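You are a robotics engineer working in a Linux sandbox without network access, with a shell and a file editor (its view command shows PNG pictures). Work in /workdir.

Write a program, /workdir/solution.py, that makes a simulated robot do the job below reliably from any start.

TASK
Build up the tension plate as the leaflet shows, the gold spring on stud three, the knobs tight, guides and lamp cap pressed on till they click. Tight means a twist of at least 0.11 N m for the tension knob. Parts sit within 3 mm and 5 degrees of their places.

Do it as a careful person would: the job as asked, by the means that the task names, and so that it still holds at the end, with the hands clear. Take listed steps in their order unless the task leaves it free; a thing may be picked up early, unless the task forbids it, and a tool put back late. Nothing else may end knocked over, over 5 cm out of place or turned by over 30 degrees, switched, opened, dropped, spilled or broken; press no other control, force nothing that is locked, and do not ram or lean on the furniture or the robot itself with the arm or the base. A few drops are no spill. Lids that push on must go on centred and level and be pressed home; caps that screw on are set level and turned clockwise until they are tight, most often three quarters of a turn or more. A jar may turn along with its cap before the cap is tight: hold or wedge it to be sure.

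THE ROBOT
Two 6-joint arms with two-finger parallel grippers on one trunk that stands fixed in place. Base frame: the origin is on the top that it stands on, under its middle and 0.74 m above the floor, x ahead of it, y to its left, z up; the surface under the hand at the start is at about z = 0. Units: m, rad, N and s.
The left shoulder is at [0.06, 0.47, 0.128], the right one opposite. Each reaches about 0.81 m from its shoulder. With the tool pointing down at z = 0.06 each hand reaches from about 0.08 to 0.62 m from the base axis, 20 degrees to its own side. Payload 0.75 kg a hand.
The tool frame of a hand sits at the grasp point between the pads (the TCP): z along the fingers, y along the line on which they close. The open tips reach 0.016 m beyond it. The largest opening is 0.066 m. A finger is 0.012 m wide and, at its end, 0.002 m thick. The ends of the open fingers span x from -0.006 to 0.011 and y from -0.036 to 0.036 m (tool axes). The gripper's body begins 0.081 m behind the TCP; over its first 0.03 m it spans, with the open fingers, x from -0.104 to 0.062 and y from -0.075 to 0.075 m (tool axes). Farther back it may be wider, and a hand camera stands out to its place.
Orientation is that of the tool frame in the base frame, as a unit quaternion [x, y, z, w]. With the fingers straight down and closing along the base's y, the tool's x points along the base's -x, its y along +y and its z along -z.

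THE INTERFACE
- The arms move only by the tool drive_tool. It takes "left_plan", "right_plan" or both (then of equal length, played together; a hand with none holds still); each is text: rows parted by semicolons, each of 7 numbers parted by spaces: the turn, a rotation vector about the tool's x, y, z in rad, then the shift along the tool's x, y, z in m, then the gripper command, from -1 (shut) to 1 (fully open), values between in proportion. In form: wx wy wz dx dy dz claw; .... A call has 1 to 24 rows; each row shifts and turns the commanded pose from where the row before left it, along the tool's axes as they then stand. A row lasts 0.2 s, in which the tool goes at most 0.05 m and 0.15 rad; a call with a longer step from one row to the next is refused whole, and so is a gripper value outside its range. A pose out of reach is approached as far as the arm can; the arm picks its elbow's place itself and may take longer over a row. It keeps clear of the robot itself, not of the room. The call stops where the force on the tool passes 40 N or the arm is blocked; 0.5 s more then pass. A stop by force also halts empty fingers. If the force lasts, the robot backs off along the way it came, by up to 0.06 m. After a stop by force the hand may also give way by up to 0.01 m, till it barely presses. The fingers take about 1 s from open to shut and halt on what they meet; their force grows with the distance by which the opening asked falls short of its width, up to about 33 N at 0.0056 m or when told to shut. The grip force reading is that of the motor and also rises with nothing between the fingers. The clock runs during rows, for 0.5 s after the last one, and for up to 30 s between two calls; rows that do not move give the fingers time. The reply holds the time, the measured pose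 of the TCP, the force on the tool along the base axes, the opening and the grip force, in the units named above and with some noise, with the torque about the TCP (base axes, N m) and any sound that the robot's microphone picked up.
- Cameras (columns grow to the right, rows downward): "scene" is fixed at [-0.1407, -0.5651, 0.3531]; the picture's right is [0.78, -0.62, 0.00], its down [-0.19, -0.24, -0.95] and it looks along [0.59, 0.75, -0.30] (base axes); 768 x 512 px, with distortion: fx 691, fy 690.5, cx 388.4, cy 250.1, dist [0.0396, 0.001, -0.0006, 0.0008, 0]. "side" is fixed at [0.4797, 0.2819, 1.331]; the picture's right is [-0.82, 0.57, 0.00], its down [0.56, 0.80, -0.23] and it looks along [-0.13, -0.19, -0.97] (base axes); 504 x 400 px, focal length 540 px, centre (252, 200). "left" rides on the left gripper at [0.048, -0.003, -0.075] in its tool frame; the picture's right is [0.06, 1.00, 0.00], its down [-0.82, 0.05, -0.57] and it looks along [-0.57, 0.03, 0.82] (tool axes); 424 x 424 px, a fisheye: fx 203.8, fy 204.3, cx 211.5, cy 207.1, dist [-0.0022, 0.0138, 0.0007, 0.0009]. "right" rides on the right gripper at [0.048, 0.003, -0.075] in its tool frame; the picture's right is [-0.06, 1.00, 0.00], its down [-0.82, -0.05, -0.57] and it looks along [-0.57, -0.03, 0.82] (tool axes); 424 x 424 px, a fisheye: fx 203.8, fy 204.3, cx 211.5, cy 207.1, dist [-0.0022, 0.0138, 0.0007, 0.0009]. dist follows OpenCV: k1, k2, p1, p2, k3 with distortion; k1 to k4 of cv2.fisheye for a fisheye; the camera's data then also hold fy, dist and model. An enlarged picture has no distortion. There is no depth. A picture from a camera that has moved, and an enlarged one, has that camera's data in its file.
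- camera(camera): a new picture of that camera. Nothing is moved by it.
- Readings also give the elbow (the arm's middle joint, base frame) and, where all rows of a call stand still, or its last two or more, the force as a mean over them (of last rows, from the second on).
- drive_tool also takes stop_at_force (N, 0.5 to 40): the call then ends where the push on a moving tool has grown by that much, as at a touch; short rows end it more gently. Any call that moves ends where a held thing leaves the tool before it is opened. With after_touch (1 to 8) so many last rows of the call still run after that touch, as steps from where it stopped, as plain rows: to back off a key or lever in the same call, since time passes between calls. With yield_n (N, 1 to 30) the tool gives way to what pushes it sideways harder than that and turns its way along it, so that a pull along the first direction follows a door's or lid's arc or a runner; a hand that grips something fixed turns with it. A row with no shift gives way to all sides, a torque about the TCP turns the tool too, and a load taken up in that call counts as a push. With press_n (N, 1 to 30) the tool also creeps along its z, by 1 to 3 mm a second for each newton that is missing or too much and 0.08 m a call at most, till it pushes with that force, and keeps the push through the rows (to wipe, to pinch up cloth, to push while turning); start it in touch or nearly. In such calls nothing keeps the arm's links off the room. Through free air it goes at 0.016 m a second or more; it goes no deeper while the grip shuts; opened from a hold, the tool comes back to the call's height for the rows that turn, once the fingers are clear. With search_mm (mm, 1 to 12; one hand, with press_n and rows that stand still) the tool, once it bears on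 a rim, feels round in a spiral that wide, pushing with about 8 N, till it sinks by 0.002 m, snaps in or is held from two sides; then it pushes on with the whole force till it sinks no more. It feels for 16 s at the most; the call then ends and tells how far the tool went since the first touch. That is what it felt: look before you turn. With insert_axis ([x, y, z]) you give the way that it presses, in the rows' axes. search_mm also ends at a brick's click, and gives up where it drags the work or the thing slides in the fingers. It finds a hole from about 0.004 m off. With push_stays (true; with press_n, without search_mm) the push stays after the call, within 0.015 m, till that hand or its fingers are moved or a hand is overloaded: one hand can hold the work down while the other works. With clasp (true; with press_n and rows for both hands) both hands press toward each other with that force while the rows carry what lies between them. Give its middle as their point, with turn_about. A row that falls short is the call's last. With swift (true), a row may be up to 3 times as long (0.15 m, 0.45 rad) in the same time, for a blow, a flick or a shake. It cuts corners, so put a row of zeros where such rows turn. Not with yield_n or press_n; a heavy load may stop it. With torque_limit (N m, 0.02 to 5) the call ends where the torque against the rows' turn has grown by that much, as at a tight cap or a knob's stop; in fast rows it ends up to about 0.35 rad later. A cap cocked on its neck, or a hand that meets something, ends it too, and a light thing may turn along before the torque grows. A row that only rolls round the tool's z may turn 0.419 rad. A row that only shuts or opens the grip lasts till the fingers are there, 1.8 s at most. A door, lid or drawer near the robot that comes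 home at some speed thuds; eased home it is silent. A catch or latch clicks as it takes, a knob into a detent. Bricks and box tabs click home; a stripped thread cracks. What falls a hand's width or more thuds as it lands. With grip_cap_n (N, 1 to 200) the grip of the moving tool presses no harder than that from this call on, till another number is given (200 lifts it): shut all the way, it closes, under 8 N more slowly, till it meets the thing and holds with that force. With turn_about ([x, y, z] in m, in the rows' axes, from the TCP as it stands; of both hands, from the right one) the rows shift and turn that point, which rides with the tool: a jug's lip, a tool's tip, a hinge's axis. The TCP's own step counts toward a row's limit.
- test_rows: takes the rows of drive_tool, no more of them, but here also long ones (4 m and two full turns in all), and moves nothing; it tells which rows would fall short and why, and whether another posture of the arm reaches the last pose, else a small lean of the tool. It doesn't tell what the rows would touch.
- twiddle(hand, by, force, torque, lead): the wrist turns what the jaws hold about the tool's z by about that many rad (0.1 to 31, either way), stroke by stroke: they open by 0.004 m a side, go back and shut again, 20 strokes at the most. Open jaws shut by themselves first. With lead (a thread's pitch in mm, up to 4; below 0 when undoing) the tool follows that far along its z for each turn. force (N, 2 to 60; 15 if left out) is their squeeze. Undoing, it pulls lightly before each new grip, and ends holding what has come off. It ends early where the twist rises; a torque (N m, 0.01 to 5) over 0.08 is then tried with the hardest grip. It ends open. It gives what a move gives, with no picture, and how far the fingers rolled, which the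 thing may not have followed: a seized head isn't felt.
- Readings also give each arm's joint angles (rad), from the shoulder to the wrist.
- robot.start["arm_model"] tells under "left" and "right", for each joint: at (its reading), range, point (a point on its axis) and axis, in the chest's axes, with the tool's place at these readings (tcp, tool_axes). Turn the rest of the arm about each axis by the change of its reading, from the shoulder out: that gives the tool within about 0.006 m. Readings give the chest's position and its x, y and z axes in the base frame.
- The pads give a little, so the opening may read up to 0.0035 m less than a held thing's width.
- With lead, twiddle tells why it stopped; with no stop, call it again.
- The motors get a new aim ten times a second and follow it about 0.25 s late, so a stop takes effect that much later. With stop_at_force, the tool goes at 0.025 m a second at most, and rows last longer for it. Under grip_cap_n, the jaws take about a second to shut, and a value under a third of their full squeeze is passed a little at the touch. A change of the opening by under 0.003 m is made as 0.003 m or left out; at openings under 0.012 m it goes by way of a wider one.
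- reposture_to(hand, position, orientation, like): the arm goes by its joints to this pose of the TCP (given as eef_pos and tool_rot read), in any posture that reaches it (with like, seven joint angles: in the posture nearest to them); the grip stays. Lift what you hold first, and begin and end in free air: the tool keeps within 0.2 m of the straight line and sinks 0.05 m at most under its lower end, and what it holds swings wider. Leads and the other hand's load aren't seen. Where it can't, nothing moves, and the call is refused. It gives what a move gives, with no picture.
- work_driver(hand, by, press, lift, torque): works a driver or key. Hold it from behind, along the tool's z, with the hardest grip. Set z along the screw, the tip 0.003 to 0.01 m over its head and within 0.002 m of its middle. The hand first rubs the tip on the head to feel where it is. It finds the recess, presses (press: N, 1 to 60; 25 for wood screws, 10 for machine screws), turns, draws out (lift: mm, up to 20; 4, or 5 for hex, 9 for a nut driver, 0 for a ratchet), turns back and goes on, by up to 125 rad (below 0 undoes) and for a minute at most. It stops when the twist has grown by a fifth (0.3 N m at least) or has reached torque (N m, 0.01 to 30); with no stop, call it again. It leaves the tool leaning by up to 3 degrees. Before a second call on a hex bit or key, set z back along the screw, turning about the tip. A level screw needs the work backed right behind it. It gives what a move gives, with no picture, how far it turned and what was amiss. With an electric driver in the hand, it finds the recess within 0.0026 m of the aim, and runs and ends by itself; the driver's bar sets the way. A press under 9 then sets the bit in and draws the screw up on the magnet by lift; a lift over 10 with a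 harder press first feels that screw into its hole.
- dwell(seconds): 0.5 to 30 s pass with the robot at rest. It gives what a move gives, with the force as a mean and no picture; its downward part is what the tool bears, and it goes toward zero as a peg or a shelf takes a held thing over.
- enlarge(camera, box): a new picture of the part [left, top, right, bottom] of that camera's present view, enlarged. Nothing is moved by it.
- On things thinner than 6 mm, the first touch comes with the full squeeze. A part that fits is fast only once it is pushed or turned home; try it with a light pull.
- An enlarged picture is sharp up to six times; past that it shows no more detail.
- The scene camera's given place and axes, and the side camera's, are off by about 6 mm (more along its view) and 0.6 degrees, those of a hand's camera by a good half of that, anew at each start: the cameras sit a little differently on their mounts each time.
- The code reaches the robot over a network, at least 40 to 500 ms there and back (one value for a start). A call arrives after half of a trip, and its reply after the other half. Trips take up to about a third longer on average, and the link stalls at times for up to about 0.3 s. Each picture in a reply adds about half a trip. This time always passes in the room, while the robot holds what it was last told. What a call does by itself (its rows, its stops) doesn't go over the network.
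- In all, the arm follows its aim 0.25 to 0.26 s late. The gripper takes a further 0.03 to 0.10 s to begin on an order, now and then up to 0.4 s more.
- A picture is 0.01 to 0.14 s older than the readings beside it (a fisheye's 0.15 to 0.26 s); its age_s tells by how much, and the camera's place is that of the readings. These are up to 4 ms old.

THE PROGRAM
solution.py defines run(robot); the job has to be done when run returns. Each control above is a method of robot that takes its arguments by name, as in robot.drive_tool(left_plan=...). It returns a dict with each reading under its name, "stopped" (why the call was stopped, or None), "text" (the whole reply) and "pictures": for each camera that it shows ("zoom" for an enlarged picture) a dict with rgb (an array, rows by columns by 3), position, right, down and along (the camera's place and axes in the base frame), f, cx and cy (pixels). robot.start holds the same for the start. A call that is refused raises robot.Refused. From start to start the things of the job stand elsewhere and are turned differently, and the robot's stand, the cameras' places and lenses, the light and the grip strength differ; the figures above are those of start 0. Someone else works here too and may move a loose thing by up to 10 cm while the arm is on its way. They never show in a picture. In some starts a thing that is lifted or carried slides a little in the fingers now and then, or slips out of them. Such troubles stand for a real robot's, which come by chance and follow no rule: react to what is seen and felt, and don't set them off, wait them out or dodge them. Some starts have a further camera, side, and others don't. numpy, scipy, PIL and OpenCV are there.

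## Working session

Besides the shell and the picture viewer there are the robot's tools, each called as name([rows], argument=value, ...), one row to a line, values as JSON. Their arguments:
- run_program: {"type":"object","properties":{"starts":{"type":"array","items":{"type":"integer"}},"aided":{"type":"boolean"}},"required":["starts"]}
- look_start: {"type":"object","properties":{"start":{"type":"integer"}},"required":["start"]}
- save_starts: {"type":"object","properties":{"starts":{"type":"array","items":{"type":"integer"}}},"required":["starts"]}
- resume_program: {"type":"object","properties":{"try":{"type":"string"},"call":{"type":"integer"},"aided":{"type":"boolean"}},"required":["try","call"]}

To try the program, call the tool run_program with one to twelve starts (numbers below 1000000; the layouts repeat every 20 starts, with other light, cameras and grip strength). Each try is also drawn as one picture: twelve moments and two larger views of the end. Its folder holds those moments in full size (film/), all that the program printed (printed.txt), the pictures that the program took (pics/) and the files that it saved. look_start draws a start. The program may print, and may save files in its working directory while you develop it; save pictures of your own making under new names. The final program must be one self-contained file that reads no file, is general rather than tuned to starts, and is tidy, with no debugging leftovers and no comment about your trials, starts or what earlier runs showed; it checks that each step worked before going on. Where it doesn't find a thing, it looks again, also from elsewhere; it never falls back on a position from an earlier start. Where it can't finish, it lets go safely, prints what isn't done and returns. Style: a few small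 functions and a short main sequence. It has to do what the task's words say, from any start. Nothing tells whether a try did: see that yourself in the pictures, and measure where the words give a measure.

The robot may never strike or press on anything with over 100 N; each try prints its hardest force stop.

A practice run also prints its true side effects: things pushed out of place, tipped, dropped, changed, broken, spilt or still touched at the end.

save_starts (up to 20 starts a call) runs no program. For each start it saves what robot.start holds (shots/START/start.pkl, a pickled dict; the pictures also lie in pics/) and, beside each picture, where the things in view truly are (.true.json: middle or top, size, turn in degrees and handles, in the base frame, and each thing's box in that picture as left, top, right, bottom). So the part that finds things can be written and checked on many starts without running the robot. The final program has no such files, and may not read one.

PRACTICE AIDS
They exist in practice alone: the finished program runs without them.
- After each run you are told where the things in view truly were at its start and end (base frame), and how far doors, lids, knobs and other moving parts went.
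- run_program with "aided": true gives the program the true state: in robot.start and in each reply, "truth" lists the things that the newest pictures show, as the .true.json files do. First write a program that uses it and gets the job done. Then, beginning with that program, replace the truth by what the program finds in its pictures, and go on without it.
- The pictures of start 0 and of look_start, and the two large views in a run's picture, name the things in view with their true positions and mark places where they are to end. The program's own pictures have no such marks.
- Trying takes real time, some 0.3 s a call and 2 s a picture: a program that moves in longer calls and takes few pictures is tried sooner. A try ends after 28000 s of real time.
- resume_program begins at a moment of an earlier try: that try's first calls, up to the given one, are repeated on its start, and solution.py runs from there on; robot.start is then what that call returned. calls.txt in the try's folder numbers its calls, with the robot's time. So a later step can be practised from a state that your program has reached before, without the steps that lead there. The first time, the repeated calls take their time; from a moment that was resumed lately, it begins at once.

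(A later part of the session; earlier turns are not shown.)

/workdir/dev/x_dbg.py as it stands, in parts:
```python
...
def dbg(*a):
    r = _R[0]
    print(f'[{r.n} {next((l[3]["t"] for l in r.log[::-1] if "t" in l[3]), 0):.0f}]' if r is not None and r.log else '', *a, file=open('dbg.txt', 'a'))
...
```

```bash
cd /workdir && cat dev/c_fit.py dev/d_calib.py; cat tmp/ed.py tmp/chk.py
```

```text
# ---------------------------------------------------------------- fitting shapes to pictures

def edge_normals(view, T, points, tangents):
    uv = project(view.lens, carry(T, points))
    along = unit(project(view.lens, carry(T, points + 1e-5 * tangents)) - uv)
    return uv, np.c_[-along[:, 1], along[:, 0]]


def fit_edges(view, T, edges, strength, doubt, windows, swell=.1):
    """Refine the camera-frame pose T of a shape on the edges seen near its outline.

    edges(T) gives outline points and tangents, strength(inner, outer) rates a colour step, doubt is the
    covariance of T and swell how many pixels too large or small the shape may look. Returns the pose,
    its covariance and, for each outline point, whether an edge lies on it."""
    start, x, prior = T, np.zeros(7), np.linalg.cholesky(np.linalg.inv(doubt)).T
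    for window in windows:
        points, tangents = edges(T)
        uv, normals = edge_normals(view, T, points, tangents)
        s = np.arange(-window - 2, window + 2.01, .5)
        across = uv[:, None] + (s[None, :, None] + x[6]) * normals[:, None]
        colours = np.mean([view.sample(across + t * normals[:, None, ::-1] * [1, -1]) for t in range(-2, 3)], axis=0)
        rating = strength(colours[:, :-4], colours[:, 4:])
        best = np.clip((rating * (1 - .3 * (s[2:-2] / window) ** 2)).argmax(1), 1, len(s) - 6)
        a, m, c = (rating[np.arange(len(best)), best + k] for k in (-1, 0, 1))
        reach = x[6] + s[best + 2] + .25 * np.clip((a - c) / np.minimum(a - 2 * m + c, -1e-6), -2, 2)
        found = (m > 1) & (m >= np.maximum(a, c)) & view.shows(carry(T, points))
        seen = uv + normals * reach[:, None]

        def miss(x):
            return ((project(view.lens, carry(nudge(start, x), points)) - seen) * normals).sum(1) + x[6]

        for scale in (window / 2, window / 4, window / 6, window / 6):
            weight = found / np.sqrt(1 + (miss(x) / scale) ** 2) / (window / 3)
            x, information = solve(lambda x: np.r_[miss(x) * weight, prior @ x[:6], x[6] / swell], x, 1)
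        T = nudge(start, x)
    return T, np.linalg.inv(information)[:6, :6], found & (np.abs(miss(x)) < windows[-1] / 3)


def finger_edges(opening):
    """The end and the far edge of both pads, in the tool frame."""
    points, tangents, t = [], [], np.linspace(.15, .85, 14)[:, None]
    for side in (-1, 1):
        y = side * (opening / 2 - .0001)
        corners = np.array([[.0083, y, .016], [-.0015, y, .016], [-.0049, y + side * .0009, .006]])
        for a, b in zip(corners, corners[1:]):
            points.append(a + (b - a) * t)
            tangents.append(np.tile(side * (b - a), (len(t), 1)))
    return np.vstack(points), unit(np.vstack(tangents))


def finger_step(inner, outer):
    return np.log((outer.max(-1) + 10) / (inner.max(-1) + 10)) / .15


def measure_mount(arm):
    """The nudges of the given mount to where the hand's camera truly sits: one if it sees its fingertips clearly."""
    points, tangents = finger_edges(arm.reading('opening'))
    view, T = arm.look(carry(arm.pose, points), 20), inv(arm.given_mount)
    normals = 4 * edge_normals(view, T, points, tangents)[1]
    shifts = np.mgrid[-10:11, -10:11, -20:21:2].reshape(3, -1).T * .001
    uv = project(view.lens, carry(T, points) + shifts[:, None])
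    score = np.clip(finger_step(view.sample(uv - normals), view.sample(uv + normals)), 0, 5).mean(1)
    doubt, roll = spread(.005, 1e-5), .012 * unit(arm.given_mount[:3, 3] - GRIP)
    doubt[3:, 3:] += np.outer(roll, roll)
    T, _, on = fit_edges(view, frame(p=shifts[score.argmax()]) @ T, lambda _: (points, tangents), finger_step, doubt, (8, 6, 4, 2, 2))
    return [gap(arm.given_mount, inv(T))] * bool(on.reshape(4, -1).mean(1).min() > .6)


# ---------------------------------------------------------------- the plate

PLATE_TOP, PLATE_HALF = .030, np.array([.115, .06])
STUDS = np.array([[-.078, .018, 0], [-.012, .018, 0], [.054, .018, 0]])
HOLES = np.array([[-.078, -.036, 0], [-.012, -.036, 0], [.054, -.036, 0]])
LAMP = np.array([.096, -.032, 0])
STUD_HEIGHT = .042
SIDES = np.array([[1, 0, 0], [0, 1, 0], [-1, 0, 0], [0, -1, 0]])


def plate_outline():
    corners = np.array([[-1, -1, 0], [1, -1, 0], [1, 1, 0], [-1, 1, 0], [-1, -1, 0]]) * [*PLATE_HALF, 0]
    points, tangents = [], []
    for a, b in zip(corners, corners[1:]):
        steps = np.arange(.005, np.linalg.norm(b - a) - .004, .003)[:, None]
        points.append(a + unit(b - a) * steps)
        tangents.append(np.tile(unit(b - a), (len(steps), 1)))
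    return np.vstack(points), np.vstack(tangents)


RIM, RIM_ALONG = plate_outline()


def plate_step(inner, outer):
    pale = (inner[..., 2] > .66 * inner[..., 0]) & (inner[..., 2] > 60)
    return (inner[..., 2] - outer[..., 2]) / 8 * (pale & (outer.max(-1) > .3 * inner.max(-1)))


def search_plate(view, centre, span, yaws):
    """The best score and place for a pale rectangle of the plate's size on darker wood."""
    grid = np.arange(-span - .15, span + .15, .003)
    rgb, valid = view.plan(frame(p=[*centre[:2], PLATE_TOP]), grid, grid)
    pale = np.clip((rgb[..., 2] / (rgb[..., 0] + 1) - .7) / .08, -1, 1) * (valid & (rgb.max(2) > 55))
    X, Y = np.meshgrid(*[np.arange(-47, 48) * .003] * 2)
    best = (-1, 0, 0, 0)
    for yaw in yaws:
        out = np.maximum(np.abs(X * np.cos(yaw) + Y * np.sin(yaw)) - PLATE_HALF[0],
                         np.abs(Y * np.cos(yaw) - X * np.sin(yaw)) - PLATE_HALF[1])
        inner, outer = (out < 0) * (1 + 2. * (out > -.012)), (out > 0) & (out < .014)
        pattern = (.6 * inner / inner.sum() - .4 * outer / outer.sum()).astype(np.float32)
        _, score, _, (i, j) = cv2.minMaxLoc(cv2.matchTemplate(pale.astype(np.float32), pattern, cv2.TM_CCORR))
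        best = max(best, (score, centre[0] + grid[i + 47], centre[1] + grid[j + 47], yaw))
    return best[0], frame(rot(UP * best[3]), [best[1], best[2], PLATE_TOP])


def fit_plate(view, plate, doubt=spread((.02, .02, .01), .07), windows=(12, 12, 8, 5, 3, 2, 1.5, 1.5)):
    """The plate's camera-frame pose, its covariance and the share of each side that was seen."""
    T, doubt, on = fit_edges(view, inv(view.eye) @ plate, lambda _: (RIM, RIM_ALONG), plate_step, doubt, windows)
    return T, doubt, np.array([on[RIM_ALONG @ d > .5].mean() for d in SIDES])


def right_way_round(view, T):
    """T or its half turn, whichever has the dark holes and lamp stub where they belong."""
    marks = np.vstack([HOLES, LAMP, LAMP + UP * .005])
    options = [T, T @ frame(rot(UP * np.pi))]
    return min(options, key=lambda T: view.sample(project(view.lens, carry(T, marks))).mean())


def heading(T):
    return np.arctan2(T[1, 0], T[0, 0])


def rim_in_view(arm, plate, poses):
    """For each tool pose, the share of the plate's long and short sides that its camera sees past the fingers."""
    P = np.array([carry(inv(T @ arm.mount) @ plate, RIM) for T in poses])
    u, v = np.moveaxis(project(arm.lens, P) - [arm.lens['cx'], arm.lens['cy']], -1, 0)
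    seen = (np.hypot(u, v) < 195) & (v < -10)
    sides = np.array([seen[:, RIM_ALONG @ d > .5].mean(1) for d in SIDES])
    return np.minimum(sides[::2].max(0), sides[1::2].max(0))


# ---------------------------------------------------------------- calibration

STATIONS = [(.27, .45, .21, 0), (.41, .45, .21, -.2), (.41, .26, .21, -.2), (.39, .08, .21, -.2), (.31, .12, .23, -.1),
            (.24, .07, .22, .15), (.15, .22, .21, .1), (.27, .26, .21, .1)]


def sweep(arm, aside=0.):
    """Pictures of this arm's half of the bench, taken this far aside from the usual places.
    The camera's mount is measured on the way if it is not yet known."""
    views, nudges, arm.claw = [], [], 1.
    for x, y, z, pitch in STATIONS:
        arm.travel(hanging([x - abs(aside) / 2, (y + aside) * arm.sign, z], 10 * aside * arm.sign, pitch))
        views.append(arm.look())
        if arm.mount is arm.given_mount and x < .4 and len(nudges) < 3:
            nudges += measure_mount(arm)
    if nudges:
        arm.mount = nudge(arm.given_mount, np.mean(nudges, axis=0))
    return views


def viewpoints(arm, plate):
    """Postures from which the arm's camera sees the whole plate past its fingers."""
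    rng, found = np.random.default_rng(0), []
    for _ in range(30000):
        lean = np.r_[rng.normal(0, .35, 2), 0]
        p = plate[:3, 3] * [1, 1, 0] + rng.uniform([-.2, -.3, .14], [.1, .3, .26])
        T = turned(hanging(p, rng.uniform(-np.pi, np.pi)), lean, p)
        P = carry(inv(T @ arm.mount) @ plate, RIM[::8])
        u, v = (project(arm.lens, P) - [arm.lens['cx'], arm.lens['cy']]).T
        clear = (np.hypot(u, v) < 185) & ((v < -42) | (np.abs(u) < 45))
        if carry(T, BODY)[:, 2].min() > .125 and clear.mean() > .9 and np.linalg.norm(lean) < .7 and P[:, 2].mean() < .33 and room_around(T) > .035:
            q = arm.posture(T)
            if q is not None and np.linalg.norm(arm.wrist(T)) < .59:
                found.append(q)
            if len(found) == 60:
                break
    return found


class Calibration:
    """Joint offsets and camera mounts of both arms and the plate's pose, fitted to views of the plate."""
    ARM = np.array([.05] * 6 + [.0004, .0004, .001] + [.007] * 3)
    SPREAD = np.r_[ARM, ARM, .05, .05, .003, .02, .02, .3]

    def __init__(self, arms, plate):
        self.arms, self.first_plate, self.plate = arms, plate, plate
        self.mounts = [arm.mount for arm in arms]
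        self.x, self.information, self.sights = np.zeros(30), np.diag(self.SPREAD ** -2.), []

    def parts(self, x, arm):
        k = self.arms.index(arm)
        mount = nudge(frame(p=GRIP), x[12 * k + 6:12 * k + 12]) @ frame(p=-GRIP) @ self.mounts[k]
        return x[12 * k:12 * k + 6], mount, nudge(self.first_plate, x[24:])

    def predict(self, x, arm, read):
        offset, mount, plate = self.parts(x, arm)
        return inv(arm.fk(read + offset) @ mount) @ plate

    def doubt(self, arm, read):
        """Covariance of the plate's pose as this arm would see it."""
        T = self.predict(self.x, arm, read)
        J = np.array([gap(T, self.predict(self.x + 1e-6 * e, arm, read)) / 1e-6 for e in np.eye(30)]).T
        return J @ np.linalg.solve(self.information, J.T)

    def misses(self, x):
        return [weight @ gap(T, self.predict(x, arm, read)) for arm, read, T, weight in self.sights]

    def add(self, view):
        """Take in a view if it shows all four sides of the plate."""
        _, guess = search_plate(view, self.plate[:3, 3], .06, heading(self.plate) + np.arange(-.2, .21, .04))
        for start in (self.plate, guess):
            T, doubt, sides = fit_plate(view, start)
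            if sides.min() > .4 and sides.mean() > .7:
                break
        else:
            return False
        noise = .5 * doubt + spread(.0002, .001)
        self.sights.append((view.arm, view.read, T, np.linalg.cholesky(np.linalg.inv(noise)).T))
        view.arm.white = np.median(view.sample(project(view.lens, carry(T, .9 * RIM))), axis=0)
        trust = np.ones(len(self.sights))
        for _ in range(3):
            self.x, self.information = solve(
                lambda x: np.r_[(np.array(self.misses(x)) * trust[:, None]).ravel(), x / self.SPREAD], self.x, 1)
            trust = 1 / np.sqrt(1 + np.square(self.misses(self.x)).sum(1) / 30)
        for arm in self.arms:
            arm.offset, arm.mount, self.plate = self.parts(self.x, arm)
        return True

    def extend(self, arm, count=8):
        """Look at the plate from the postures in which the arm is known least."""
        options, noise = viewpoints(arm, self.plate), spread(.0003, .002)
        while count and options:
            gain = [np.linalg.slogdet(self.doubt(arm, q - arm.offset) + noise)[1] for q in options]
            arm.travel(arm.fk(options.pop(int(np.argmax(gain)))))
            count -= self.add(arm.look(carry(self.plate, RIM), 25))
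        if count or np.median(np.square(self.misses(self.x)).sum(1)) > 60:
            raise Trouble('the plate could not be seen well enough to calibrate')


def find_plate(bench, views):
    """The plate's rough pose from the view that shows it best. If none shows all of it, it is looked at anew."""
    for attempt in range(6):
        found = [(*search_plate(view, [.3, .05], .36, np.arange(0, np.pi, .06)), view) for view in views]
        found.sort(key=lambda f: -f[0])
        for score, plate, view in found:
            T, _, sides = fit_plate(view, plate)
            if score > .35 and sides.min() > .3:
                P = view.eye @ right_way_round(view, T)
                return frame(rot(UP * heading(P)), [P[0, 3], P[1, 3], PLATE_TOP])
        arm, views = bench.use(bench.arms[attempt % 2]), []
        for q in viewpoints(arm, found[0][1])[attempt::20]:
            arm.travel(arm.fk(q))
            views.append(arm.look())
        views.append(found[0][2])
    raise Trouble('the plate was not found')
def sub(f,a,b,n=1):
    f='/workdir/dev/'+f; s=open(f).read(); assert s.count(a)>=1,(f,a); open(f,'w').write(s.replace(a,b) if n==0 else s.replace(a,b,n))
def between(f,a,b,new):
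    f='/workdir/dev/'+f; s=open(f).read(); i=s.index(a); j=s.index(b,i+1) if b else len(s); open(f,'w').write(s[:i]+new+s[j:])
# chk.py RUNGLOB: clicks, twists, final inspections per run
import sys,glob,pickle,re,numpy as np
for run in sorted(glob.glob('runs/'+sys.argv[1])):
    L=pickle.load(open(run+'/log.pkl','rb')); txt=open(run+'/dbg.txt').read().split('\n')
    heard=[(n,str(r.get('heard'))) for n,name,kw,r in L if r.get('heard')]
    step=None; out=[]; last=None; lo=0
    for l in txt:
        m=re.match(r'\[(\d+) ',l)
        if not m: continue
        n=int(m[1])
        if 'inspect' in l and '[' in l[8:]:
            v=re.findall(r'\[([^\]]*)\]',l)[1].split(); last=(v,l.split()[-1])
        if ' twist' in l: out.append('tw'+re.findall(r'\[([^\]]*)\]',l)[1].split()[-1])
        if ' press ' in l: force=l.split()[3]
        if 'DONE; next' in l:
            if step and ('guide' in step or 'cap' in step): out.append(f"{step.split()[1][0]}:z{last[0][2]},F{force},{'CLICK' if any(lo<k<=n and 'snap' in h for k,h in heard) else 'noclick'}")
            elif step and 'knob' in step: out.append('z'+last[0][2])
            step=l.split('next ')[1].split(' real')[0]; lo=n
    print(run[5:],' '.join(out),'| other sounds',[(n,h[:30]) for n,h in heard if 'snap' not in h], 'BUG' if any('BUG' in l for l in txt) else '')
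```

```bash
cd /workdir && python3 tmp/chk.py '033_*' && grep -c TROUBLE runs/033_*/dbg.txt; grep -h TROUBLE runs/033_*/dbg.txt; for s in 221 225; do echo == $s; awk '/next thread guide in hole 1/{f=1} f' runs/033_start$s/dbg.txt | cut -c1-200 | grep -v 'plate \[' | grep -v 'tone\|fits' | head -90; done
```

```text
033_start220 tw0.17 z-6.27 tw0.23 z-5.93 tw0.2 z-5.71 g:z-0.5,F36,CLICK g:z0.02,F23,CLICK g:z-0.08,F28,CLICK c:z1.34,F23,CLICK | other sounds [] 
033_start221 tw0.25 z-5.6 tw0.25 z-4.66 tw0.23 z-5.22 g:z-0.16,F32,CLICK g:z-0.81,F23,CLICK g:z-0.98,F18,CLICK c:z0.72,F23,CLICK | other sounds [] 
033_start223 tw0.23 z-5.46 tw0.24 z-5.11 tw0.19 z-5.63 g:z-0.58,F18,CLICK g:z-0.72,F18,CLICK g:z-0.78,F28,CLICK c:z0.42,F28,CLICK | other sounds [] 
033_start225 tw0.25 z-5.5 tw0.27 z-5.17 tw0.28 z-5.72 g:z-0.61,F23,CLICK g:z-1.13,F28,CLICK g:z-0.89,F18,CLICK c:z1.71,F28,CLICK | other sounds [] 
033_start228 tw0.23 z-5.84 tw0.19 z-5.76 tw0.18 z-5.67 g:z-0.66,F28,CLICK g:z1.22,F28,CLICK g:z-0.14,F28,CLICK c:z1.99,F28,CLICK | other sounds [] 
033_start229 tw0.17 z-5.58 tw0.18 z-5.4 tw0.22 z-5.13 g:z-0.63,F23,CLICK g:z-0.6,F28,CLICK g:z-0.43,F18,CLICK c:z0.73,F23,CLICK | other sounds [] 
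033_start231 tw0.27 z-5.18 tw0.24 z-5.68 tw0.24 z-5.6 g:z0.72,F18,CLICK g:z0.37,F18,CLICK g:z-0.05,F23,CLICK c:z1.37,F18,CLICK | other sounds [] 
033_start232 tw0.23 z-5.62 tw0.24 z-4.59 tw0.18 z-5.04 g:z-0.59,F28,CLICK g:z0.99,F18,CLICK g:z-0.58,F23,CLICK c:z0.53,F28,CLICK | other sounds [] 
033_start235 tw0.21 z-5.1 tw0.23 z-5.99 tw0.2 z-4.98 g:z0.03,F23,CLICK g:z0.64,F23,CLICK g:z0.47,F23,CLICK c:z1.01,F28,CLICK | other sounds [] 
033_start236 tw0.26 z-5.55 tw0.19 z-5.3 tw0.23 z-4.64 g:z-0.81,F40,CLICK g:z0.06,F23,CLICK g:z-0.33,F23,CLICK c:z1.38,F28,CLICK | other sounds [] 
033_start238 tw0.21 z-6.33 tw0.2 z-5.86 tw0.18 z-5.89 g:z-0.93,F32,CLICK g:z-1.26,F28,CLICK g:z-0.44,F28,CLICK c:z2.2,F28,CLICK | other sounds [] 
033_start239 tw0.21 z-4.79 tw0.2 z-4.6 tw0.25 z-4.78 g:z-0.02,F23,CLICK g:z0.32,F23,CLICK g:z-0.29,F28,CLICK c:z1.3,F23,CLICK | other sounds [] 
runs/033_start220/dbg.txt:0
runs/033_start221/dbg.txt:3
runs/033_start223/dbg.txt:1
runs/033_start225/dbg.txt:2
runs/033_start228/dbg.txt:0
runs/033_start229/dbg.txt:0
runs/033_start231/dbg.txt:0
runs/033_start232/dbg.txt:1
runs/033_start235/dbg.txt:0
runs/033_start236/dbg.txt:0
runs/033_start238/dbg.txt:0
runs/033_start239/dbg.txt:0
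[712 1255] TROUBLE tension knob on stud 1 the tension knob is no longer where it was 
[1232 2370] TROUBLE thread guide in hole 1 the thread guide is not in its place 
[1292 2498] TROUBLE thread guide in hole 1 the thread guide is no longer where it was 
[726 1464] TROUBLE tension knob on stud 1 the fingers do not get round the knob 
[1181 2276] TROUBLE thread guide in hole 2 the fingers did not get round the thread guide 
[1372 2686] TROUBLE thread guide in hole 2 the thread guide is not in its place 
[619 1318] TROUBLE gold spring on stud 3 a part slipped out of the right hand 
== 221
[1148 2198] DONE; next thread guide in hole 1 real 3387 cpu 90
[1155 2211] measured thread guide spot [210.79  17.44  13.  ] middle [211.38  18.14  12.43] axis [-0.83 -0.55  0.  ] 0.68
[1155 2211]  route 0.0 right -90 left 0 least 0.0
[1160 2232]   grasp right lean 0 stretch 0.527 moved [ 1.26  0.5  -0.71] 0.64
[1166 2239]    at [-0.95  0.18 -1.09] False
[1169 2244]    load thread guide [ 5.22  0.18 10.51] change [-0.23  0.18  0.47 -0.66  1.15  0.  ] 0.36 0.0048
[1172 2251]    load thread guide [ 5.2   0.15 10.49] change [-0.01 -0.03  0.02 -0.4   0.4   0.  ] 0.42 0.0044
[1177 2260]    offered [-1.1   0.17  0.88  0.26 -0.92 -0.  ] 0.8
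[1179 2265]   grasp left lean 18 stretch 0.492 moved [-0.72  0.41  0.15] 0.83
[1185 2272]    at [-0.06 -0.96 -0.09] False
[1191 2287]    load thread guide [ 1.93 -0.14 26.81] change [ 0.83 -0.14  0.47  0.56 -0.22  0.  ] 0.15 0.0141
[1191 2287]   insert left cost 0.7 stretch 0.516 lean 0
[1198 2302]    load thread guide [ 2.88 -0.01 27.35] change [-0.12 -0.01 -0.08  0.09 -0.4   0.  ] 0.08 0.0115
[1203 2309]    felt [-2.7   0.27  2.01] []
[1210 2318]    gate [-0.19 -0.    0.96] tilt [ 0.44 -0.12]
[1212 2320]    down [ 0.78  0.96 -0.62] of 9.2 [-2.6, 2.5, 10.7] []
[1213 2322]    down [ 0.88  0.96 -0.72] of 9.2 [-0.3, 0.3, 5.9] []
[1214 2339]    down [-1.52 -0.26 -3.83] of 9.2 [-3.4, -3.5, 8.6] ['the left tool went since the first touch: [-0.0022, -0.0005, -0.0028]']
[1215 2341]    press 8 [461.33 181.23  23.5 ] [ 0.5  -0.5   6.2  -0.04 -0.08  0.  ] []
[1216 2343]    press 13 [461.29 181.21  23.59] [-0.1   0.   11.8   0.01 -0.02  0.02] []
[1217 2345]    press 18 [461.33 181.17  23.71] [-1.    0.7  15.8  -0.06 -0.06  0.03] []
[1218 2346]    press 23 [461.37 181.18  23.73] [ 0.4  -0.3  21.3  -0.13 -0.19  0.02] []
[1219 2348]    press 28 [461.62 181.4   23.35] [-0.9   1.1  27.2  -0.03 -0.04 -0.02] []
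[1220 2350]    press 32 [461.93 183.91  19.56] [-0.1   0.   28.   -0.06 -0.23 -0.02] []
[1221 2352]    press 36 [461.73 183.96  17.76] [ 1.3  -1.2  33.1  -0.22 -0.33  0.04] []
[1232 2370]   inspect thread guide left [-0.63  0.91 -2.51 -0.46  0.43  0.  ] 0.16
[1232 2370] TROUBLE thread guide in hole 1 the thread guide is not in its place 
[1245 2400]   inspect thread guide left [-0.51  0.96 -3.07 -0.15 -0.1  -0.  ] 0.15
[1279 2461] parts 4 guide:257,-267 cap:435,6 guide:463,183 guide:516,-234
[1286 2475] measured thread guide spot [463.5  182.87  36.  ] middle [462.84 182.12  34.76] axis [0.24 0.97 0.  ] 0.75
[1286 2475]  route inf left -180 right -180 least 0.0
[1290 2491]  relay 12 7.0 left 2 -90 [-0.5   0.87  0.    0.15  0.05  0.01]
[1292 2498]   grasp left lean 0 stretch 0.505 moved [-0.01  2.57  0.94] 0.17
[1292 2498] TROUBLE thread guide in hole 1 the thread guide is no longer where it was 
[1305 2527]   inspect thread guide left [-0.67  1.06 -2.76 -0.06 -0.02 -0.  ] 0.16
[1339 2585] parts 4 guide:257,-267 cap:434,6 guide:463,183 guide:517,-234
[1346 2599] measured thread guide spot [462.95 183.14  36.  ] middle [462.73 182.03  34.9 ] axis [0.24 0.97 0.  ] 0.75
[1346 2599]  route inf left -180 right -180 least 0.0
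[1350 2615]  relay 12 7.0 left 2 -90 [-0.5   0.87  0.    0.16  0.03  0.01]
[1352 2622]   grasp left lean 0 stretch 0.505 moved [-0.14  2.5   0.89] 0.21
[1358 2629]    at [-0.81  1.04 -1.15] False
[1361 2633]    load thread guide [29.81  0.   12.63] change [ 1.39  0.   -2.9  -1.38  0.56  0.  ] 0.78 0.0115
[1365 2651]    touch [159.36  23.19   6.37] [-0.2, 1.1, -0.1] STOP
[1366 2652]    touch [159.46  23.09   6.37] [0.4, -0.1, -0.4] STOP
[1377 2677] measured thread guide spot [153.01  34.89   6.11] middle [154.07  36.04   6.45] axis [-0.48  0.88 -0.  ] 0.73
[1377 2677]  route 0.0 right -90 left 0 least 0.0
[1382 2693]   grasp right lean 0 stretch 0.516 moved [ 0.54 -0.07 -0.51] 0.76
[1387 2699]    at [ 0.22 -0.14  0.26] False
[1390 2703]    load thread guide [ 4.42  0.12 11.81] change [ 0.13  0.12 -0.18 -0.96  0.55  0.  ] 0.45 0.0044
[1393 2711]    load thread guide [ 6.34  0.03 12.98] change [ 1.17 -0.06 -1.93 -0.08 -0.04  0.  ] 0.16 0.0044
[1398 2720]    offered [-0.92 -0.1   1.12  0.33 -0.59  0.  ] 0.78
[1400 2725]   grasp left lean 17 stretch 0.498 moved [-0.48 -0.11  0.05] 0.89
[1406 2733]    at [ 0.15 -0.07 -1.15] False
[1412 2747]    load thread guide [ 5.26  0.25 28.52] change [-2.61  0.25 -1.59 -0.38 -0.05 -0.  ] 0.46 0.0129
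[1412 2747]   insert left cost 0.5 stretch 0.517 lean 0
[1419 2762]    load thread guide [ 5.29  0.32 28.56] change [-0.04  0.07 -0.03 -0.01  0.11 -0.  ] 0.46 0.0115
[1424 2769]    felt [-3.95  0.32 -0.63] []
[1430 2777]    gate [ 0.32 -0.06 -0.27] tilt [ 0.43 -0.16]
[1433 2781]    down [ 0.04 -0.08 -4.48] of 9.2 [-0.5, 1.1, 11.9] []
[1434 2782]    press 8 [463.03 180.56  22.85] [-0.9   0.3   7.6   0.04 -0.01  0.02] []
[1435 2784]    press 13 [463.04 180.59  22.82] [-1.3  -0.1  12.8  -0.03  0.04 -0.01] []
[1436 2786]    press 18 [463.27 180.6   22.43] [ 1.   -1.1  15.8  -0.05 -0.06  0.  ] []
[1437 2788]    press 23 [463.21 180.93  22.04] [ 0.    0.5  20.7  -0.13 -0.12  0.01] []
[1438 2790]    press 28 [462.94 180.83  21.16] [ 0.2  -0.8  24.3  -0.12 -0.13 -0.02] []
[1439 2791]    press 32 [462.89 180.97  18.83] [-1.4   0.2  31.5  -0.22 -0.19  0.12] ['heard: snap']
[1449 2808]   inspect thread guide left [ 0.76  0.12 -0.16  0.2   0.63  0.  ] 0.84
[1449 2808] DONE; next thread guide in hole 2 real 4158 cpu 113
[1458 2830] measured thread guide spot [ 516.57 -233.86   13.  ] middle [ 516.71 -232.87   13.39] axis [-0.33 -0.94  0.  ] 0.63
[1458 2830]  route inf left -180 right -180 least 6.5
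[1461 2841]  relay 12 13.5 right 3 -175 [-0.5   0.87  0.    0.27 -0.    0.01]
[1465 2857]   grasp right lean 15 stretch 0.485 moved [ 0.35 -0.41 -0.07] 0.56
[1471 2864]    at [-0.69  0.59 -0.74] False
[1474 2869]    load thread guide [  4.52 -13.33  12.08] change [ 0.59 -0.22  0.12 -0.14 -0.27 -0.  ] 0.33 0.0259
[1477 2881]    touch [270.22  -0.08  12.61] [0.0, -0.6, 0.1] STOP
[1478 2883]    touch [270.55   0.85  12.76] [0.6, -0.5, 0.1] STOP
[1488 2903] measured thread guide spot [263.93  12.56  12.82] middle [261.84  11.61  12.32] axis [-0.49  0.87  0.  ] 0.69
[1488 2903]  route 0.0 right -90 left 0 least 0.0
[1493 2922]   grasp right lean 0 stretch 0.526 moved [ 0.88  0.27 -0.31] 0.68
[1499 2930]    at [-0.74 -0.07 -0.59] False
[1502 2934]    load thread guide [ 5.04  0.15 11.19] change [ 0.14  0.15 -0.21 -0.32  0.66  0.  ] 0.43 0.0044
[1505 2941]    load thread guide [ 5.01  0.17 11.17] change [-0.02  0.01  0.03 -0.22  0.03  0.  ] 0.39 0.0044
[1510 2950]    offered [-0.68 -0.47  2.62 -0.29 -0.25  0.  ] 0.47
[1512 2956]   grasp left lean 18 stretch 0.493 moved [ 0.07 -1.07 -0.02] 0.85
[1517 2962]    at [0.25 0.03 0.14] False
[1523 2976]    load thread guide [ 4.1   0.27 30.05] change [-0.94  0.27 -0.58 -0.67 -0.74 -0.  ] 0.44 0.0115
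[1523 2976]   insert left cost 0.6 stretch 0.47 lean 1
[1530 2991]    load thread guide [ 4.3   0.4  30.15] change [-0.2   0.13 -0.09 -0.06  0.72  0.  ] 0.46 0.0115
[1535 2998]    felt [-4.94  0.69 -0.24] []
[1542 3008]    gate [-0.38  0.33  0.88] tilt [0.35 0.67]
[1545 3011]    down [-0.18 -0.55 -4.59] of 9.2 [1.1, 0.3, 0.0] ["stopped in row 3 (left hand): the force on the tool changed by as much as was asked; the commanded pose now lies on the row's line, as 
== 225
[1057 2026] DONE; next thread guide in hole 1 real 3263 cpu 72
[1064 2039] measured thread guide spot [317.52  58.42  13.  ] middle [316.28  58.93  13.  ] axis [-0.5   0.87  0.  ] 0.7
[1064 2039]  route 46.7 right 120 left 0 least 1.8
[1068 2057]  relay 12 9.2 left 2 90 [-0.5  -0.87  0.    0.15  0.05  0.01]
[1071 2068]   grasp left lean 0 stretch 0.488 moved [ 0.07  0.57 -0.1 ] 0.75
[1077 2076]    at [ 0.57  0.68 -1.72] False
[1080 2081]    load thread guide [-20.16  -0.05  10.02] change [-0.2  -0.05  0.16 -0.63  0.61  0.  ] 0.75 0.0114
[1083 2093]    touch [147.87  53.49   8.11] [-0.9, 1.0, -0.7] STOP
[1084 2094]    touch [147.87  53.49   8.11] [-0.6, 0.2, 0.3] STOP
[1092 2107] measured thread guide spot [141.2   41.81   8.02] middle [141.43  42.36   7.56] axis [-0.5  -0.87  0.  ] 0.69
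[1092 2107]  route 0.1 right 90 left 0 least 0.0
[1097 2124]   grasp right lean 0 stretch 0.541 moved [-1.61  2.39  0.32] 0.72
[1103 2132]    at [-0.44 -0.97 -2.46] False
[1106 2136]    load thread guide [1.37 0.43 9.54] change [-0.27  0.43  0.4   0.18  0.24 -0.  ] 0.75 0.0046
[1109 2146]    load thread guide [1.42 0.52 9.69] change [-0.15  0.09  0.04 -0.04  0.4   0.  ] 0.72 0.0046
[1114 2156]    offered [ 1.37  2.02 -1.1  -0.06  0.44  0.  ] 0.83
[1118 2168]   grasp left lean 25 stretch 0.519 moved [-0.55 -0.48  0.01] 0.85
[1123 2174]    at [-0.42 -0.21 -0.21] False
[1129 2189]    load thread guide [ 4.52  0.17 29.13] change [-0.82  0.17 -0.34  0.18  1.86 -0.  ] 0.54 0.0114
[1129 2189]   insert left cost 0.4 stretch 0.516 lean 1
[1135 2198]    load thread guide [ 4.68  0.16 29.2 ] change [-0.16 -0.01 -0.08 -0.11  0.73  0.  ] 0.49 0.0114
[1140 2206]    felt [ 4.82  2.51 -1.69] []
[1146 2215]    gate [ 0.22 -0.6   1.81] tilt [ 1.27 -0.17]
[1149 2218]    down [ 0.25  0.36 -3.39] of 9.2 [-1.5, 3.5, 8.8] []
[1150 2220]    press 8 [407.25 117.47  24.21] [ 0.8  -1.4   8.7  -0.01  0.05 -0.07] []
[1151 2222]    press 13 [407.25 117.48  24.21] [-0.7  -0.1   9.8   0.01  0.1  -0.03] []
[1152 2224]    press 18 [407.49 117.57  22.82] [ 0.3  -0.3  18.2   0.    0.05 -0.03] []
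[1153 2226]    press 23 [407.72 117.8   19.02] [ 3.1  -1.3  16.2  -0.03 -0.01  0.01] ['heard: snap']
[1162 2238]   inspect thread guide left [-0.46  0.42 -0.61 -1.56  0.7  -0.  ] 0.74
[1162 2238] DONE; next thread guide in hole 2 real 3518 cpu 83
[1170 2258] measured thread guide spot [471.13 -52.68  13.  ] middle [469.42 -52.17  12.73] axis [ 0.7  -0.72 -0.  ] 0.74
[1170 2258]  route 5.2 right -90 left 0 least 5.2
[1172 2263]   grasp right lean 15 stretch 0.537 moved [ 0.08  0.25 -0.06] 0.58
[1176 2269]    at [ 3.5   3.39 12.27] STOP
[1181 2276]    at [ 2.91  2.78 13.05] STOP
[1181 2276] TROUBLE thread guide in hole 2 the fingers did not get round the thread guide 
[1192 2297]   inspect thread guide left [-2.75  1.59  4.23 -0.   -0.07 -0.  ] 0.06
[1226 2360] parts 7 cap:217,82 guide:175,169 guide:260,-567 guide:260,-598 guide:470,-53 spring:357,260 guide:261,-396
[1233 2374] measured thread guide spot [175.06 168.65  13.  ] middle [174.21 169.98   5.53] axis [-0.66 -0.75 -0.  ] 0.56
[1233 2374]  route 13.5 right -70 left 0 least 0.0
[1237 2392]  relay 12 7.0 left 3 -175 [-0.5   0.87  0.    0.15 -0.05  0.01]
[1241 2410]   grasp left lean 0 stretch 0.33 moved [-0.43 -0.    0.16] 0.67
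[1246 2416]    at [-0.07 -0.5   0.06] False
[1249 2421]    load thread guide [  4.38 -13.41  11.75] change [-0.57  0.36  0.04  0.11 -0.13  0.  ] 0.45 0.0257
[1253 2438]    touch [148.04 -58.45   8.05] [0.0, -0.7, 1.9] STOP
[1254 2440]    touch [148.05 -58.77   8.09] [-0.6, -0.7, 0.4] STOP
[1264 2463] measured thread guide spot [141.19 -47.21   7.99] middle [139.93 -45.03   7.36] axis [-0.51  0.86  0.  ] 0.68
[1264 2463]  route 0.0 right 90 left 0 least 0.0
[1266 2468]   grasp right lean 0 stretch 0.431 moved [ 0.06  0.19 -0.03] 0.72
[1271 2475]    at [-0.2  -0.44 -0.16] False
[1274 2479]    load thread guide [ 3.35  0.45 10.61] change [-0.11  0.45  0.1  -1.5   0.33  0.  ] 0.88 0.0046
[1277 2487]    load thread guide [ 3.35  0.4  10.73] change [-0.12 -0.05 -0.    0.17 -0.07  0.  ] 0.88 0.0046
[1282 2497]    offered [ 0.54  1.75 -3.57  0.13 -0.31 -0.  ] 0.85
[1286 2509]   grasp left lean 27 stretch 0.512 moved [ 0.22  0.24 -0.  ] 0.85
[1292 2517]    at [-0.86  0.12 -0.14] False
[1298 2532]    load thread guide [ 4.21  0.2  30.01] change [-0.16  0.2  -0.25 -0.07 -1.01 -0.  ] 0.71 0.0114
[1298 2532]   insert left cost 0.6 stretch 0.497 lean 2
[1304 2541]    load thread guide [ 4.94  0.25 30.39] change [-0.75  0.05 -0.37 -0.29  0.15 -0.  ] 0.25 0.0114
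[1309 2549]    felt [1.98 3.43 3.48] []
[1316 2559]    gate [ 0.45 -1.35  3.3 ] tilt [0.02 0.76]
[1318 2561]    down [ 4.04 -3.31  2.37] of 9.2 [-1.1, 1.5, 20.1] []
[1319 2564]    down [ 2.79 -1.02  0.1 ] of 9.2 [1.0, -0.4, 5.9] []
[1320 2580]    down [ 2.4  -1.12 -0.93] of 9.2 [-4.8, 4.6, 8.5] ['the left tool went since the first touch: [0.0002, -0.0002, -0.0013]']
[1324 2584]    load thread guide [ 4.62  0.18 30.34] change [ 0.32 -0.06  0.04  0.24  0.36 -0.  ] 0.38 0.0114
[1329 2592]    felt [4.14 3.93 2.32] []
[1335 2601]    gate [-0.29 -0.2   0.9 ] tilt [-1.02  0.4 ]
[1337 2603]    down [-0.14 -0.49 -0.07] of 9.2 [1.0, 0.7, 9.8] []
[1338 2605]    down [-0.13 -0.54 -0.15] of 9.2 [1.3, 0.2, 8.5] []
[1339 2622]    down [-0.25  0.21 -1.08] of 9.2 [6.0, -3.3, 5.3] ['the left tool went since the first touch: [-0.0008, 0.0011, -0.0012]']
[1343 2626]    load thread guide [ 3.47  0.15 32.57] change [ 0.2  -0.02  0.08  0.04 -0.01  0.  ] 0.4 0.0114
[1347 2633]    felt [ 2.72  3.48 -1.5 ] []
[1353 2641]    gate [ 0.24 -0.26  1.72] tilt [-0.67  0.64]
[1356 2645]    down [ 5.3  -3.12 -1.25] of 9.2 [2.2, -0.8, 17.6] []
[1357 2647]    down [ 2.15 -0.75 -1.35] of 9.2 [2.5, -1.3, 7.1] []
[1358 2664]    down [-2.57  2.06 -4.52] of 9.2 [-4.4, 1.0, 4.1] ['the left tool went since the first touch: [-0.0039, 0.0022, -0.0032]']
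[1359 2666]    press 8 [420.   183.42  24.65] [ 1.8  -0.6   8.8   0.03  0.18  0.  ] []
[1360 2668]    press 13 [420.1  183.42  24.55] [ 0.2  -0.4  12.5   0.14  0.3   0.  ] []
[1361 2670]    press 18 [421.55 182.25  22.71] [ 4.7  -3.3  15.5   0.13  0.22  0.02] []
[1362 2672]    press 23 [424.18 181.06  17.25] [ 2.9  -2.8  16.2   0.06  0.13  0.04] []
[1363 2673]    press 28 [425.42 180.41  14.97] [ 4.6  -3.1  26.2   0.16  0.2  -0.1 ] []
[1372 2686]   inspect thread guide left [ 0.61 -0.21  2.72 -0.44  0.49 -0.  ] 0.16
[1372 2686] TROUBLE thread guide in hole 2 the thread guide is not in its place 
[1383 2709]   inspect thread guide left [ 0.55 -1.79 -3.61  0.16  0.22 -0.  ] 0.2
[1417 2774] parts 5 cap:217,84 guide:419,184 guide:261,-567 guide:471,-54 guide:261,-598
[1424 2788] measured thread guide spot [418.81 183.8   36.  ] middle [419.14 184.59  35.75] axis [ 0.88 -0.48  0.  ] 0.75
[1424 2788]  route inf left -180 right -180 least 0.0
[1428 2804]  relay 12 7.0 left 2 -90 [0.5  0.87 0.   0.13 0.04 0.01]
[1431 2814]   grasp left lean 0 stretch 0.486 moved [-0.04  0.8  -0.18] 0.52
[1436 2821]    at [ 0.07 -0.12 -0.78] False
[1439 2826]    load thread guide [26.1   0.11 10.85] change [-0.1   0.11  0.22 -0.19  0.12  0.  ] 0.74 0.0114
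```

```bash
cd /workdir && cat > tmp/g1.py <<'EOF'
import sys,glob,re,numpy as np
for run in sorted(sum([glob.glob('runs/'+g) for g in sys.argv[2:]],[])):
    try: txt=open(run+'/dbg.txt').read().split('\n')
    except: continue
    cur=None;prev=None
    for l in txt:
        if ' load '+sys.argv[1] in l:
            m=re.search(r'\] ([\d.]+) ([\d.]+)$',l); prev,last=(locals().get('last')),(m[1],m[2])
        if ' insert ' in l: cur=None
        if ' felt ' in l and sys.argv[1] in lastload:
            if cur: print(cur,'RETRY')
            cur=f"{run[5:]} {l.split()[0]} share {prev and prev[0]} {last[0]} felt {re.findall(r'[[]([^]]*)[]]',l)[1].split()[2]} down"
        if ' load ' in l: lastload=l
        if cur and ' down ' in l: cur+=' '+re.findall(r'[[]([^]]*)[]]',l)[1].split()[2]
        if cur and ' press ' in l and 'snap' in l: cur+=' SNAP'
        if cur and ('inspect' in l or 'TROUBLE' in l): print(cur,'|',l.split()[-1]); cur=None
EOF
python3 tmp/g1.py 'thread guide' '030_*' '031_*' '032_*' '033_*'; python3 tmp/g1.py 'tension knob' '033_*'
```

```text
Traceback (most recent call last):
  File "/workdir/tmp/g1.py", line 10, in <module>
    if ' felt ' in l and sys.argv[1] in lastload:
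                                        ^^^^^^^^
NameError: name 'lastload' is not defined
Traceback (most recent call last):
  File "/workdir/tmp/g1.py", line 10, in <module>
    if ' felt ' in l and sys.argv[1] in lastload:
                                        ^^^^^^^^
NameError: name 'lastload' is not defined
```

```bash
cd /workdir && sed -i "s/    cur=None;prev=None/    cur=None;prev=None;lastload=''/" tmp/g1.py && sed -i "s/if ' load ' in l: lastload=l/if '  load ' in l: lastload=l/" tmp/g1.py && python3 tmp/g1.py 'thread guide' '030_*' '031_*' '033_*'; python3 tmp/g1.py 'tension knob' '033_*'; grep -m3 -B3 -A3 felt runs/033_start220/dbg.txt | cut -c1-160
```

```text
030_start102 [1190 share 0.8 0.77 felt 0.06 down -5.46 | 0.76
030_start102 [1305 share 0.68 0.62 felt -0.74 down 0.05 -5.34 | 0.7
030_start102 [1429 share 0.68 0.7 felt 0.17 down -4.58 | 0.63
030_start104 [1215 share 0.6 0.59 felt -0.52 down -4.78 | 0.75
030_start104 [1303 share 0.66 0.46 felt -0.02 down 0.14 -3.59 | 0.78
030_start104 [1524 share 0.67 0.55 felt 0.72 down -4.5 | 0.76
030_start106 [1211 share 0.63 0.75 felt -0.11 down -5. | 0.79
030_start106 [1342 share 0.74 0.52 felt 2.37 down -5.02 | 0.81
030_start113 [1048 share 0.61 0.56 felt 0.82 down -3.5 | 0.7
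030_start113 [1141 share 0.54 0.61 felt 0.76 down -4.82 | 0.75
030_start113 [1310 share 0.65 0.55 felt 1.45 down -0.11 -4.57 | 0.69
030_start114 [1251 share 0.54 0.37 felt 3.49 down -2.18 | 0.64
030_start114 [1468 share 0.55 0.26 felt 0.14 down 0.22 -5.55 | 0.59
030_start117 [1051 share 0.57 0.6 felt -0.85 down -5.22 | 0.81
030_start117 [1170 share 0.66 0.26 felt 0.54 down -0.09 -0.17 RETRY
030_start117 [1188 share 0.26 0.35 felt 0.37 down -0.09 -0.05 RETRY
030_start117 [1206 share 0.35 0.59 felt -1.73 down -0.07 -4.71 | 0.8
030_start117 [1299 share 0.56 0.39 felt -0.98 down -3.88 | 0.77
031_start0 [1060 share 0.51 0.53 felt -0.23 down -6. SNAP | 0.66
031_start3 [938 share 0.54 0.54 felt 1.74 down -4.63 SNAP | 0.52
033_start220 [1175 share 0.56 0.38 felt -0.79 down -3.73 SNAP | 0.54
033_start220 [1276 share 0.54 0.56 felt 2.39 down -0.32 -0.34 -5.33 SNAP | 0.57
033_start220 [1352 share 0.57 0.46 felt 2.28 down -3.49 SNAP | 0.6
033_start221 [1203 share 0.15 0.08 felt 2.01 down -0.62 -0.72 -3.83 | 0.16
033_start221 [1424 share 0.46 0.46 felt -0.63 down -4.48 SNAP | 0.84
033_start221 [1535 share 0.44 0.46 felt -0.24 down -4.59 SNAP | 0.69
033_start221 [1613 share 0.46 0.41 felt 0.25 down -5.63 SNAP | 0.74
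033_start223 [1079 share 0.76 0.58 felt -0.41 down -5.23 SNAP | 0.56
033_start223 [1155 share 0.62 0.51 felt -0.5 down -5.35 SNAP | 0.6
033_start223 [1230 share 0.29 0.49 felt 0.86 down -5.04 SNAP | 0.53
033_start225 [1140 share 0.54 0.49 felt -1.69 down -3.39 SNAP | 0.74
033_start225 [1309 share 0.71 0.25 felt 3.48 down 2.37 0.1 -0.93 RETRY
033_start225 [1329 share 0.25 0.38 felt 2.32 down -0.07 -0.15 -1.08 RETRY
033_start225 [1347 share 0.38 0.4 felt -1.5 down -1.25 -1.35 -4.52 | 0.16
033_start225 [1496 share 0.6 0.63 felt -0.47 down -4.34 SNAP | 0.76
033_start225 [1615 share 0.58 0.73 felt -0.32 down -4.49 SNAP | 0.75
033_start228 [1154 share 0.51 0.35 felt 2.43 down -4.19 SNAP | 0.67
033_start228 [1260 share 0.71 0.64 felt -1.65 down -1.27 -2.23 SNAP | 0.47
033_start228 [1334 share 0.51 0.69 felt 0.58 down -0.13 -0.14 -4.14 SNAP | 0.68
033_start229 [1139 share 0.69 0.43 felt 0.34 down -4.36 SNAP | 0.65
033_start229 [1214 share 0.62 0.5 felt 0.45 down -4.47 SNAP | 0.73
033_start229 [1289 share 0.7 0.32 felt 2.84 down -4.9 SNAP | 0.64
033_start231 [1129 share 0.63 0.61 felt -1.76 down -5.87 SNAP | 0.79
033_start231 [1231 share 0.59 0.56 felt -0.5 down -6. SNAP | 0.69
033_start231 [1304 share 0.77 0.63 felt 1.88 down 0.21 -2.99 SNAP | 0.67
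033_start232 [1216 share 0.65 0.5 felt -1.76 down -4.2 SNAP | 0.57
033_start232 [1289 share 0.76 0.63 felt -0.86 down -3.35 SNAP | 0.79
033_start232 [1395 share 0.62 0.56 felt 0.38 down -4.09 SNAP | 0.69
033_start235 [1143 share 0.6 0.63 felt -0.76 down -5.93 SNAP | 0.67
033_start235 [1224 share 0.57 0.81 felt -1.53 down -4.43 SNAP | 0.69
033_start235 [1298 share 0.68 0.59 felt 0.07 down -0.01 -0.01 -4.44 SNAP | 0.57
033_start236 [1074 share 0.69 0.65 felt 1.14 down -5.75 SNAP | 0.56
033_start236 [1177 share 0.55 0.5 felt -0.98 down -3.91 SNAP | 0.74
033_start236 [1280 share 0.63 0.49 felt 0.9 down -5.09 SNAP | 0.72
033_start238 [1084 share 0.64 0.67 felt 2.95 down -2.84 SNAP | 0.68
033_start238 [1161 share 0.56 0.73 felt 0.38 down -5.2 SNAP | 0.65
033_start238 [1237 share 0.67 0.55 felt 1.97 down -4.26 SNAP | 0.57
033_start239 [1089 share 0.45 0.38 felt 2.54 down -4.48 SNAP | 0.71
033_start239 [1168 share 0.46 0.5 felt -0.85 down -5.06 SNAP | 0.63
033_start239 [1246 share 0.47 0.46 felt -0.2 down -5.08 SNAP | 0.62
033_start220 [727 share 0.74 0.65 felt 1.37 down -3.61 | 0.64
033_start220 [874 share 0.73 0.67 felt 1.12 down -3.42 | 0.57
033_start220 [1020 share 0.82 0.58 felt 1.5 down -1.61 -4.02 | 0.54
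033_start221 [787 share 0.79 0.74 felt -0.25 down -3.86 | 0.7
033_start221 [928 share 0.82 0.85 felt 0.62 down -3.9 | 0.73
033_start221 [1071 share 0.83 0.77 felt 0.38 down -1.18 -3.82 | 0.77
033_start223 [639 share 0.8 0.77 felt -0.48 down -1.06 -1.27 -3.89 | 0.72
033_start223 [797 share 0.87 0.79 felt 0.07 down -1.48 -1.82 -4.5 | 0.74
033_start223 [922 share 0.81 0.71 felt 0.44 down -1.24 -3.68 | 0.65
033_start225 [664 share 0.77 0.74 felt -0.4 down -2.92 | 0.75
033_start225 [786 share 0.66 0.66 felt -0.1 down -1.18 -3.78 | 0.7
033_start225 [948 share 0.86 0.76 felt 0.35 down -3.13 | 0.71
033_start228 [685 share 0.79 0.67 felt 0.14 down -0.9 -1. -4.24 | 0.62
033_start228 [823 share 0.7 0.7 felt -1.37 down 0.51 0.41 -2.9 | 0.73
033_start228 [1018 share 0.83 0.77 felt 0.64 down -0.38 -1.61 -4.01 | 0.64
033_start229 [693 share 0.71 0.63 felt -0.02 down -2.61 | 0.69
033_start229 [838 share 0.84 0.75 felt -0.31 down -3.37 | 0.71
033_start229 [987 share 0.82 0.73 felt -0.12 down -2.01 | 0.67
033_start231 [673 share 0.83 0.73 felt -0.47 down -3.56 | 0.74
033_start231 [802 share 0.79 0.63 felt 2.22 down -0.73 -3.51 | 0.75
033_start231 [943 share 0.87 0.77 felt 0.45 down -0.67 -0.96 -3.77 | 0.77
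033_start232 [784 share 0.81 0.84 felt 0.02 down -3.82 | 0.72
033_start232 [926 share 0.81 0.77 felt -0.26 down -4.02 | 0.74
033_start232 [1076 share 0.78 0.56 felt 2.22 down -3.59 | 0.67
033_start235 [715 share 0.7 0.63 felt -0.62 down -3.58 | 0.71
033_start235 [857 share 0.78 0.74 felt -1.05 down -3.57 | 0.72
033_start235 [975 share 0.65 0.64 felt -0.17 down -1.24 -1.54 -3.96 | 0.67
033_start236 [663 share 0.78 0.78 felt -1.14 down -0.87 -3.91 | 0.83
033_start236 [777 share 0.81 0.73 felt -1.91 down -3.02 | 0.79
033_start236 [935 share 0.84 0.78 felt 0.52 down -3.08 | 0.77
033_start238 [641 share 0.81 0.76 felt -0.26 down -3.63 | 0.66
033_start238 [773 share 0.73 0.59 felt 0.3 down -2.42 | 0.68
033_start238 [930 share 0.72 0.78 felt -0.57 down -1.13 -3.52 | 0.7
033_start239 [645 share 0.82 0.74 felt 0.26 down -1.17 -3.57 | 0.7
033_start239 [761 share 0.8 0.77 felt 0.21 down 0.17 0.07 -3.89 | 0.71
033_start239 [914 share 0.8 0.76 felt -0.28 down -0.81 -1.31 -4.29 | 0.77
[93 234] parts 19 guide:200,-56 disc:344,274 spring:350,-73 washer:274,272 guide:170,-100 guide:230,-18 disc:342,396 cap:204,-149 spring:350,-195 seat:416,275 w
[93 234] plate [390.14 133.24  31.7 ] heading -5.6 tilt [-0.18  0.01] misfit [17. 10.  5.  1.  5. 13.  4.  3.  4.  6.  4.  3.  2.  4.  4. 11.]
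[101 253]     fits [0.71 0.3  0.72 0.29]
[101 253] measured felt washer spot [273.94 271.85  28.  ] middle [274.11 272.55  28.26] axis [0. 0. 1.] 0.72
[101 253]     tone [-0.   -0.01  0.02]
[101 253]  route 0.0 left 0 left 0 least 0.0
[103 257]   grasp left lean 0 stretch 0.31 moved [ 0.09  0.02 -0.06] 0.81
[108 264]    at [ 0.61 -0.11  0.13] False
[111 268]    load felt washer [ 3.36  0.09 14.18] change [-0.18  0.09 -0.15 -0.29  0.5   0.  ] 0.86 0.0251
[111 268]   insert left cost 1.3 stretch 0.439 lean 0
[115 281]    plate [ 0.19 -0.25 -0.59 -0.12 -1.74 -0.51] [0.92 0.08 0.35 0.97] 0.86
[116 281]    load felt washer [ 3.35  0.1  14.25] change [ 0.01  0.01 -0.07  0.2   0.16 -0.  ] 0.9 0.0251
[122 289]    gate [-0.29 -0.24  0.6 ] tilt [-0.14 -0.08]
[124 292]    down [ 0.21 -0.38 -1.51] of 39.4 [-1.9, 1.9, 11.3] []
[127 296]    down [ -0.08  -0.04 -10.02] of 39.4 [0.5, 0.3, 0.6] ["stopped in row 3 (left hand): the force on the tool changed by as much as was asked; the comm/workdir/tmp/g1.py:12: FutureWarning: Possible nested set at position 1
  cur=f"{run[5:]} {l.split()[0]} share {prev and prev[0]} {last[0]} felt {re.findall(r'[[]([^]]*)[]]',l)[1].split()[2]} down"
/workdir/tmp/g1.py:12: FutureWarning: Possible nested set at position 1
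  cur=f"{run[5:]} {l.split()[0]} share {prev and prev[0]} {last[0]} felt {re.findall(r'[[]([^]]*)[]]',l)[1].split()[2]} down"
```

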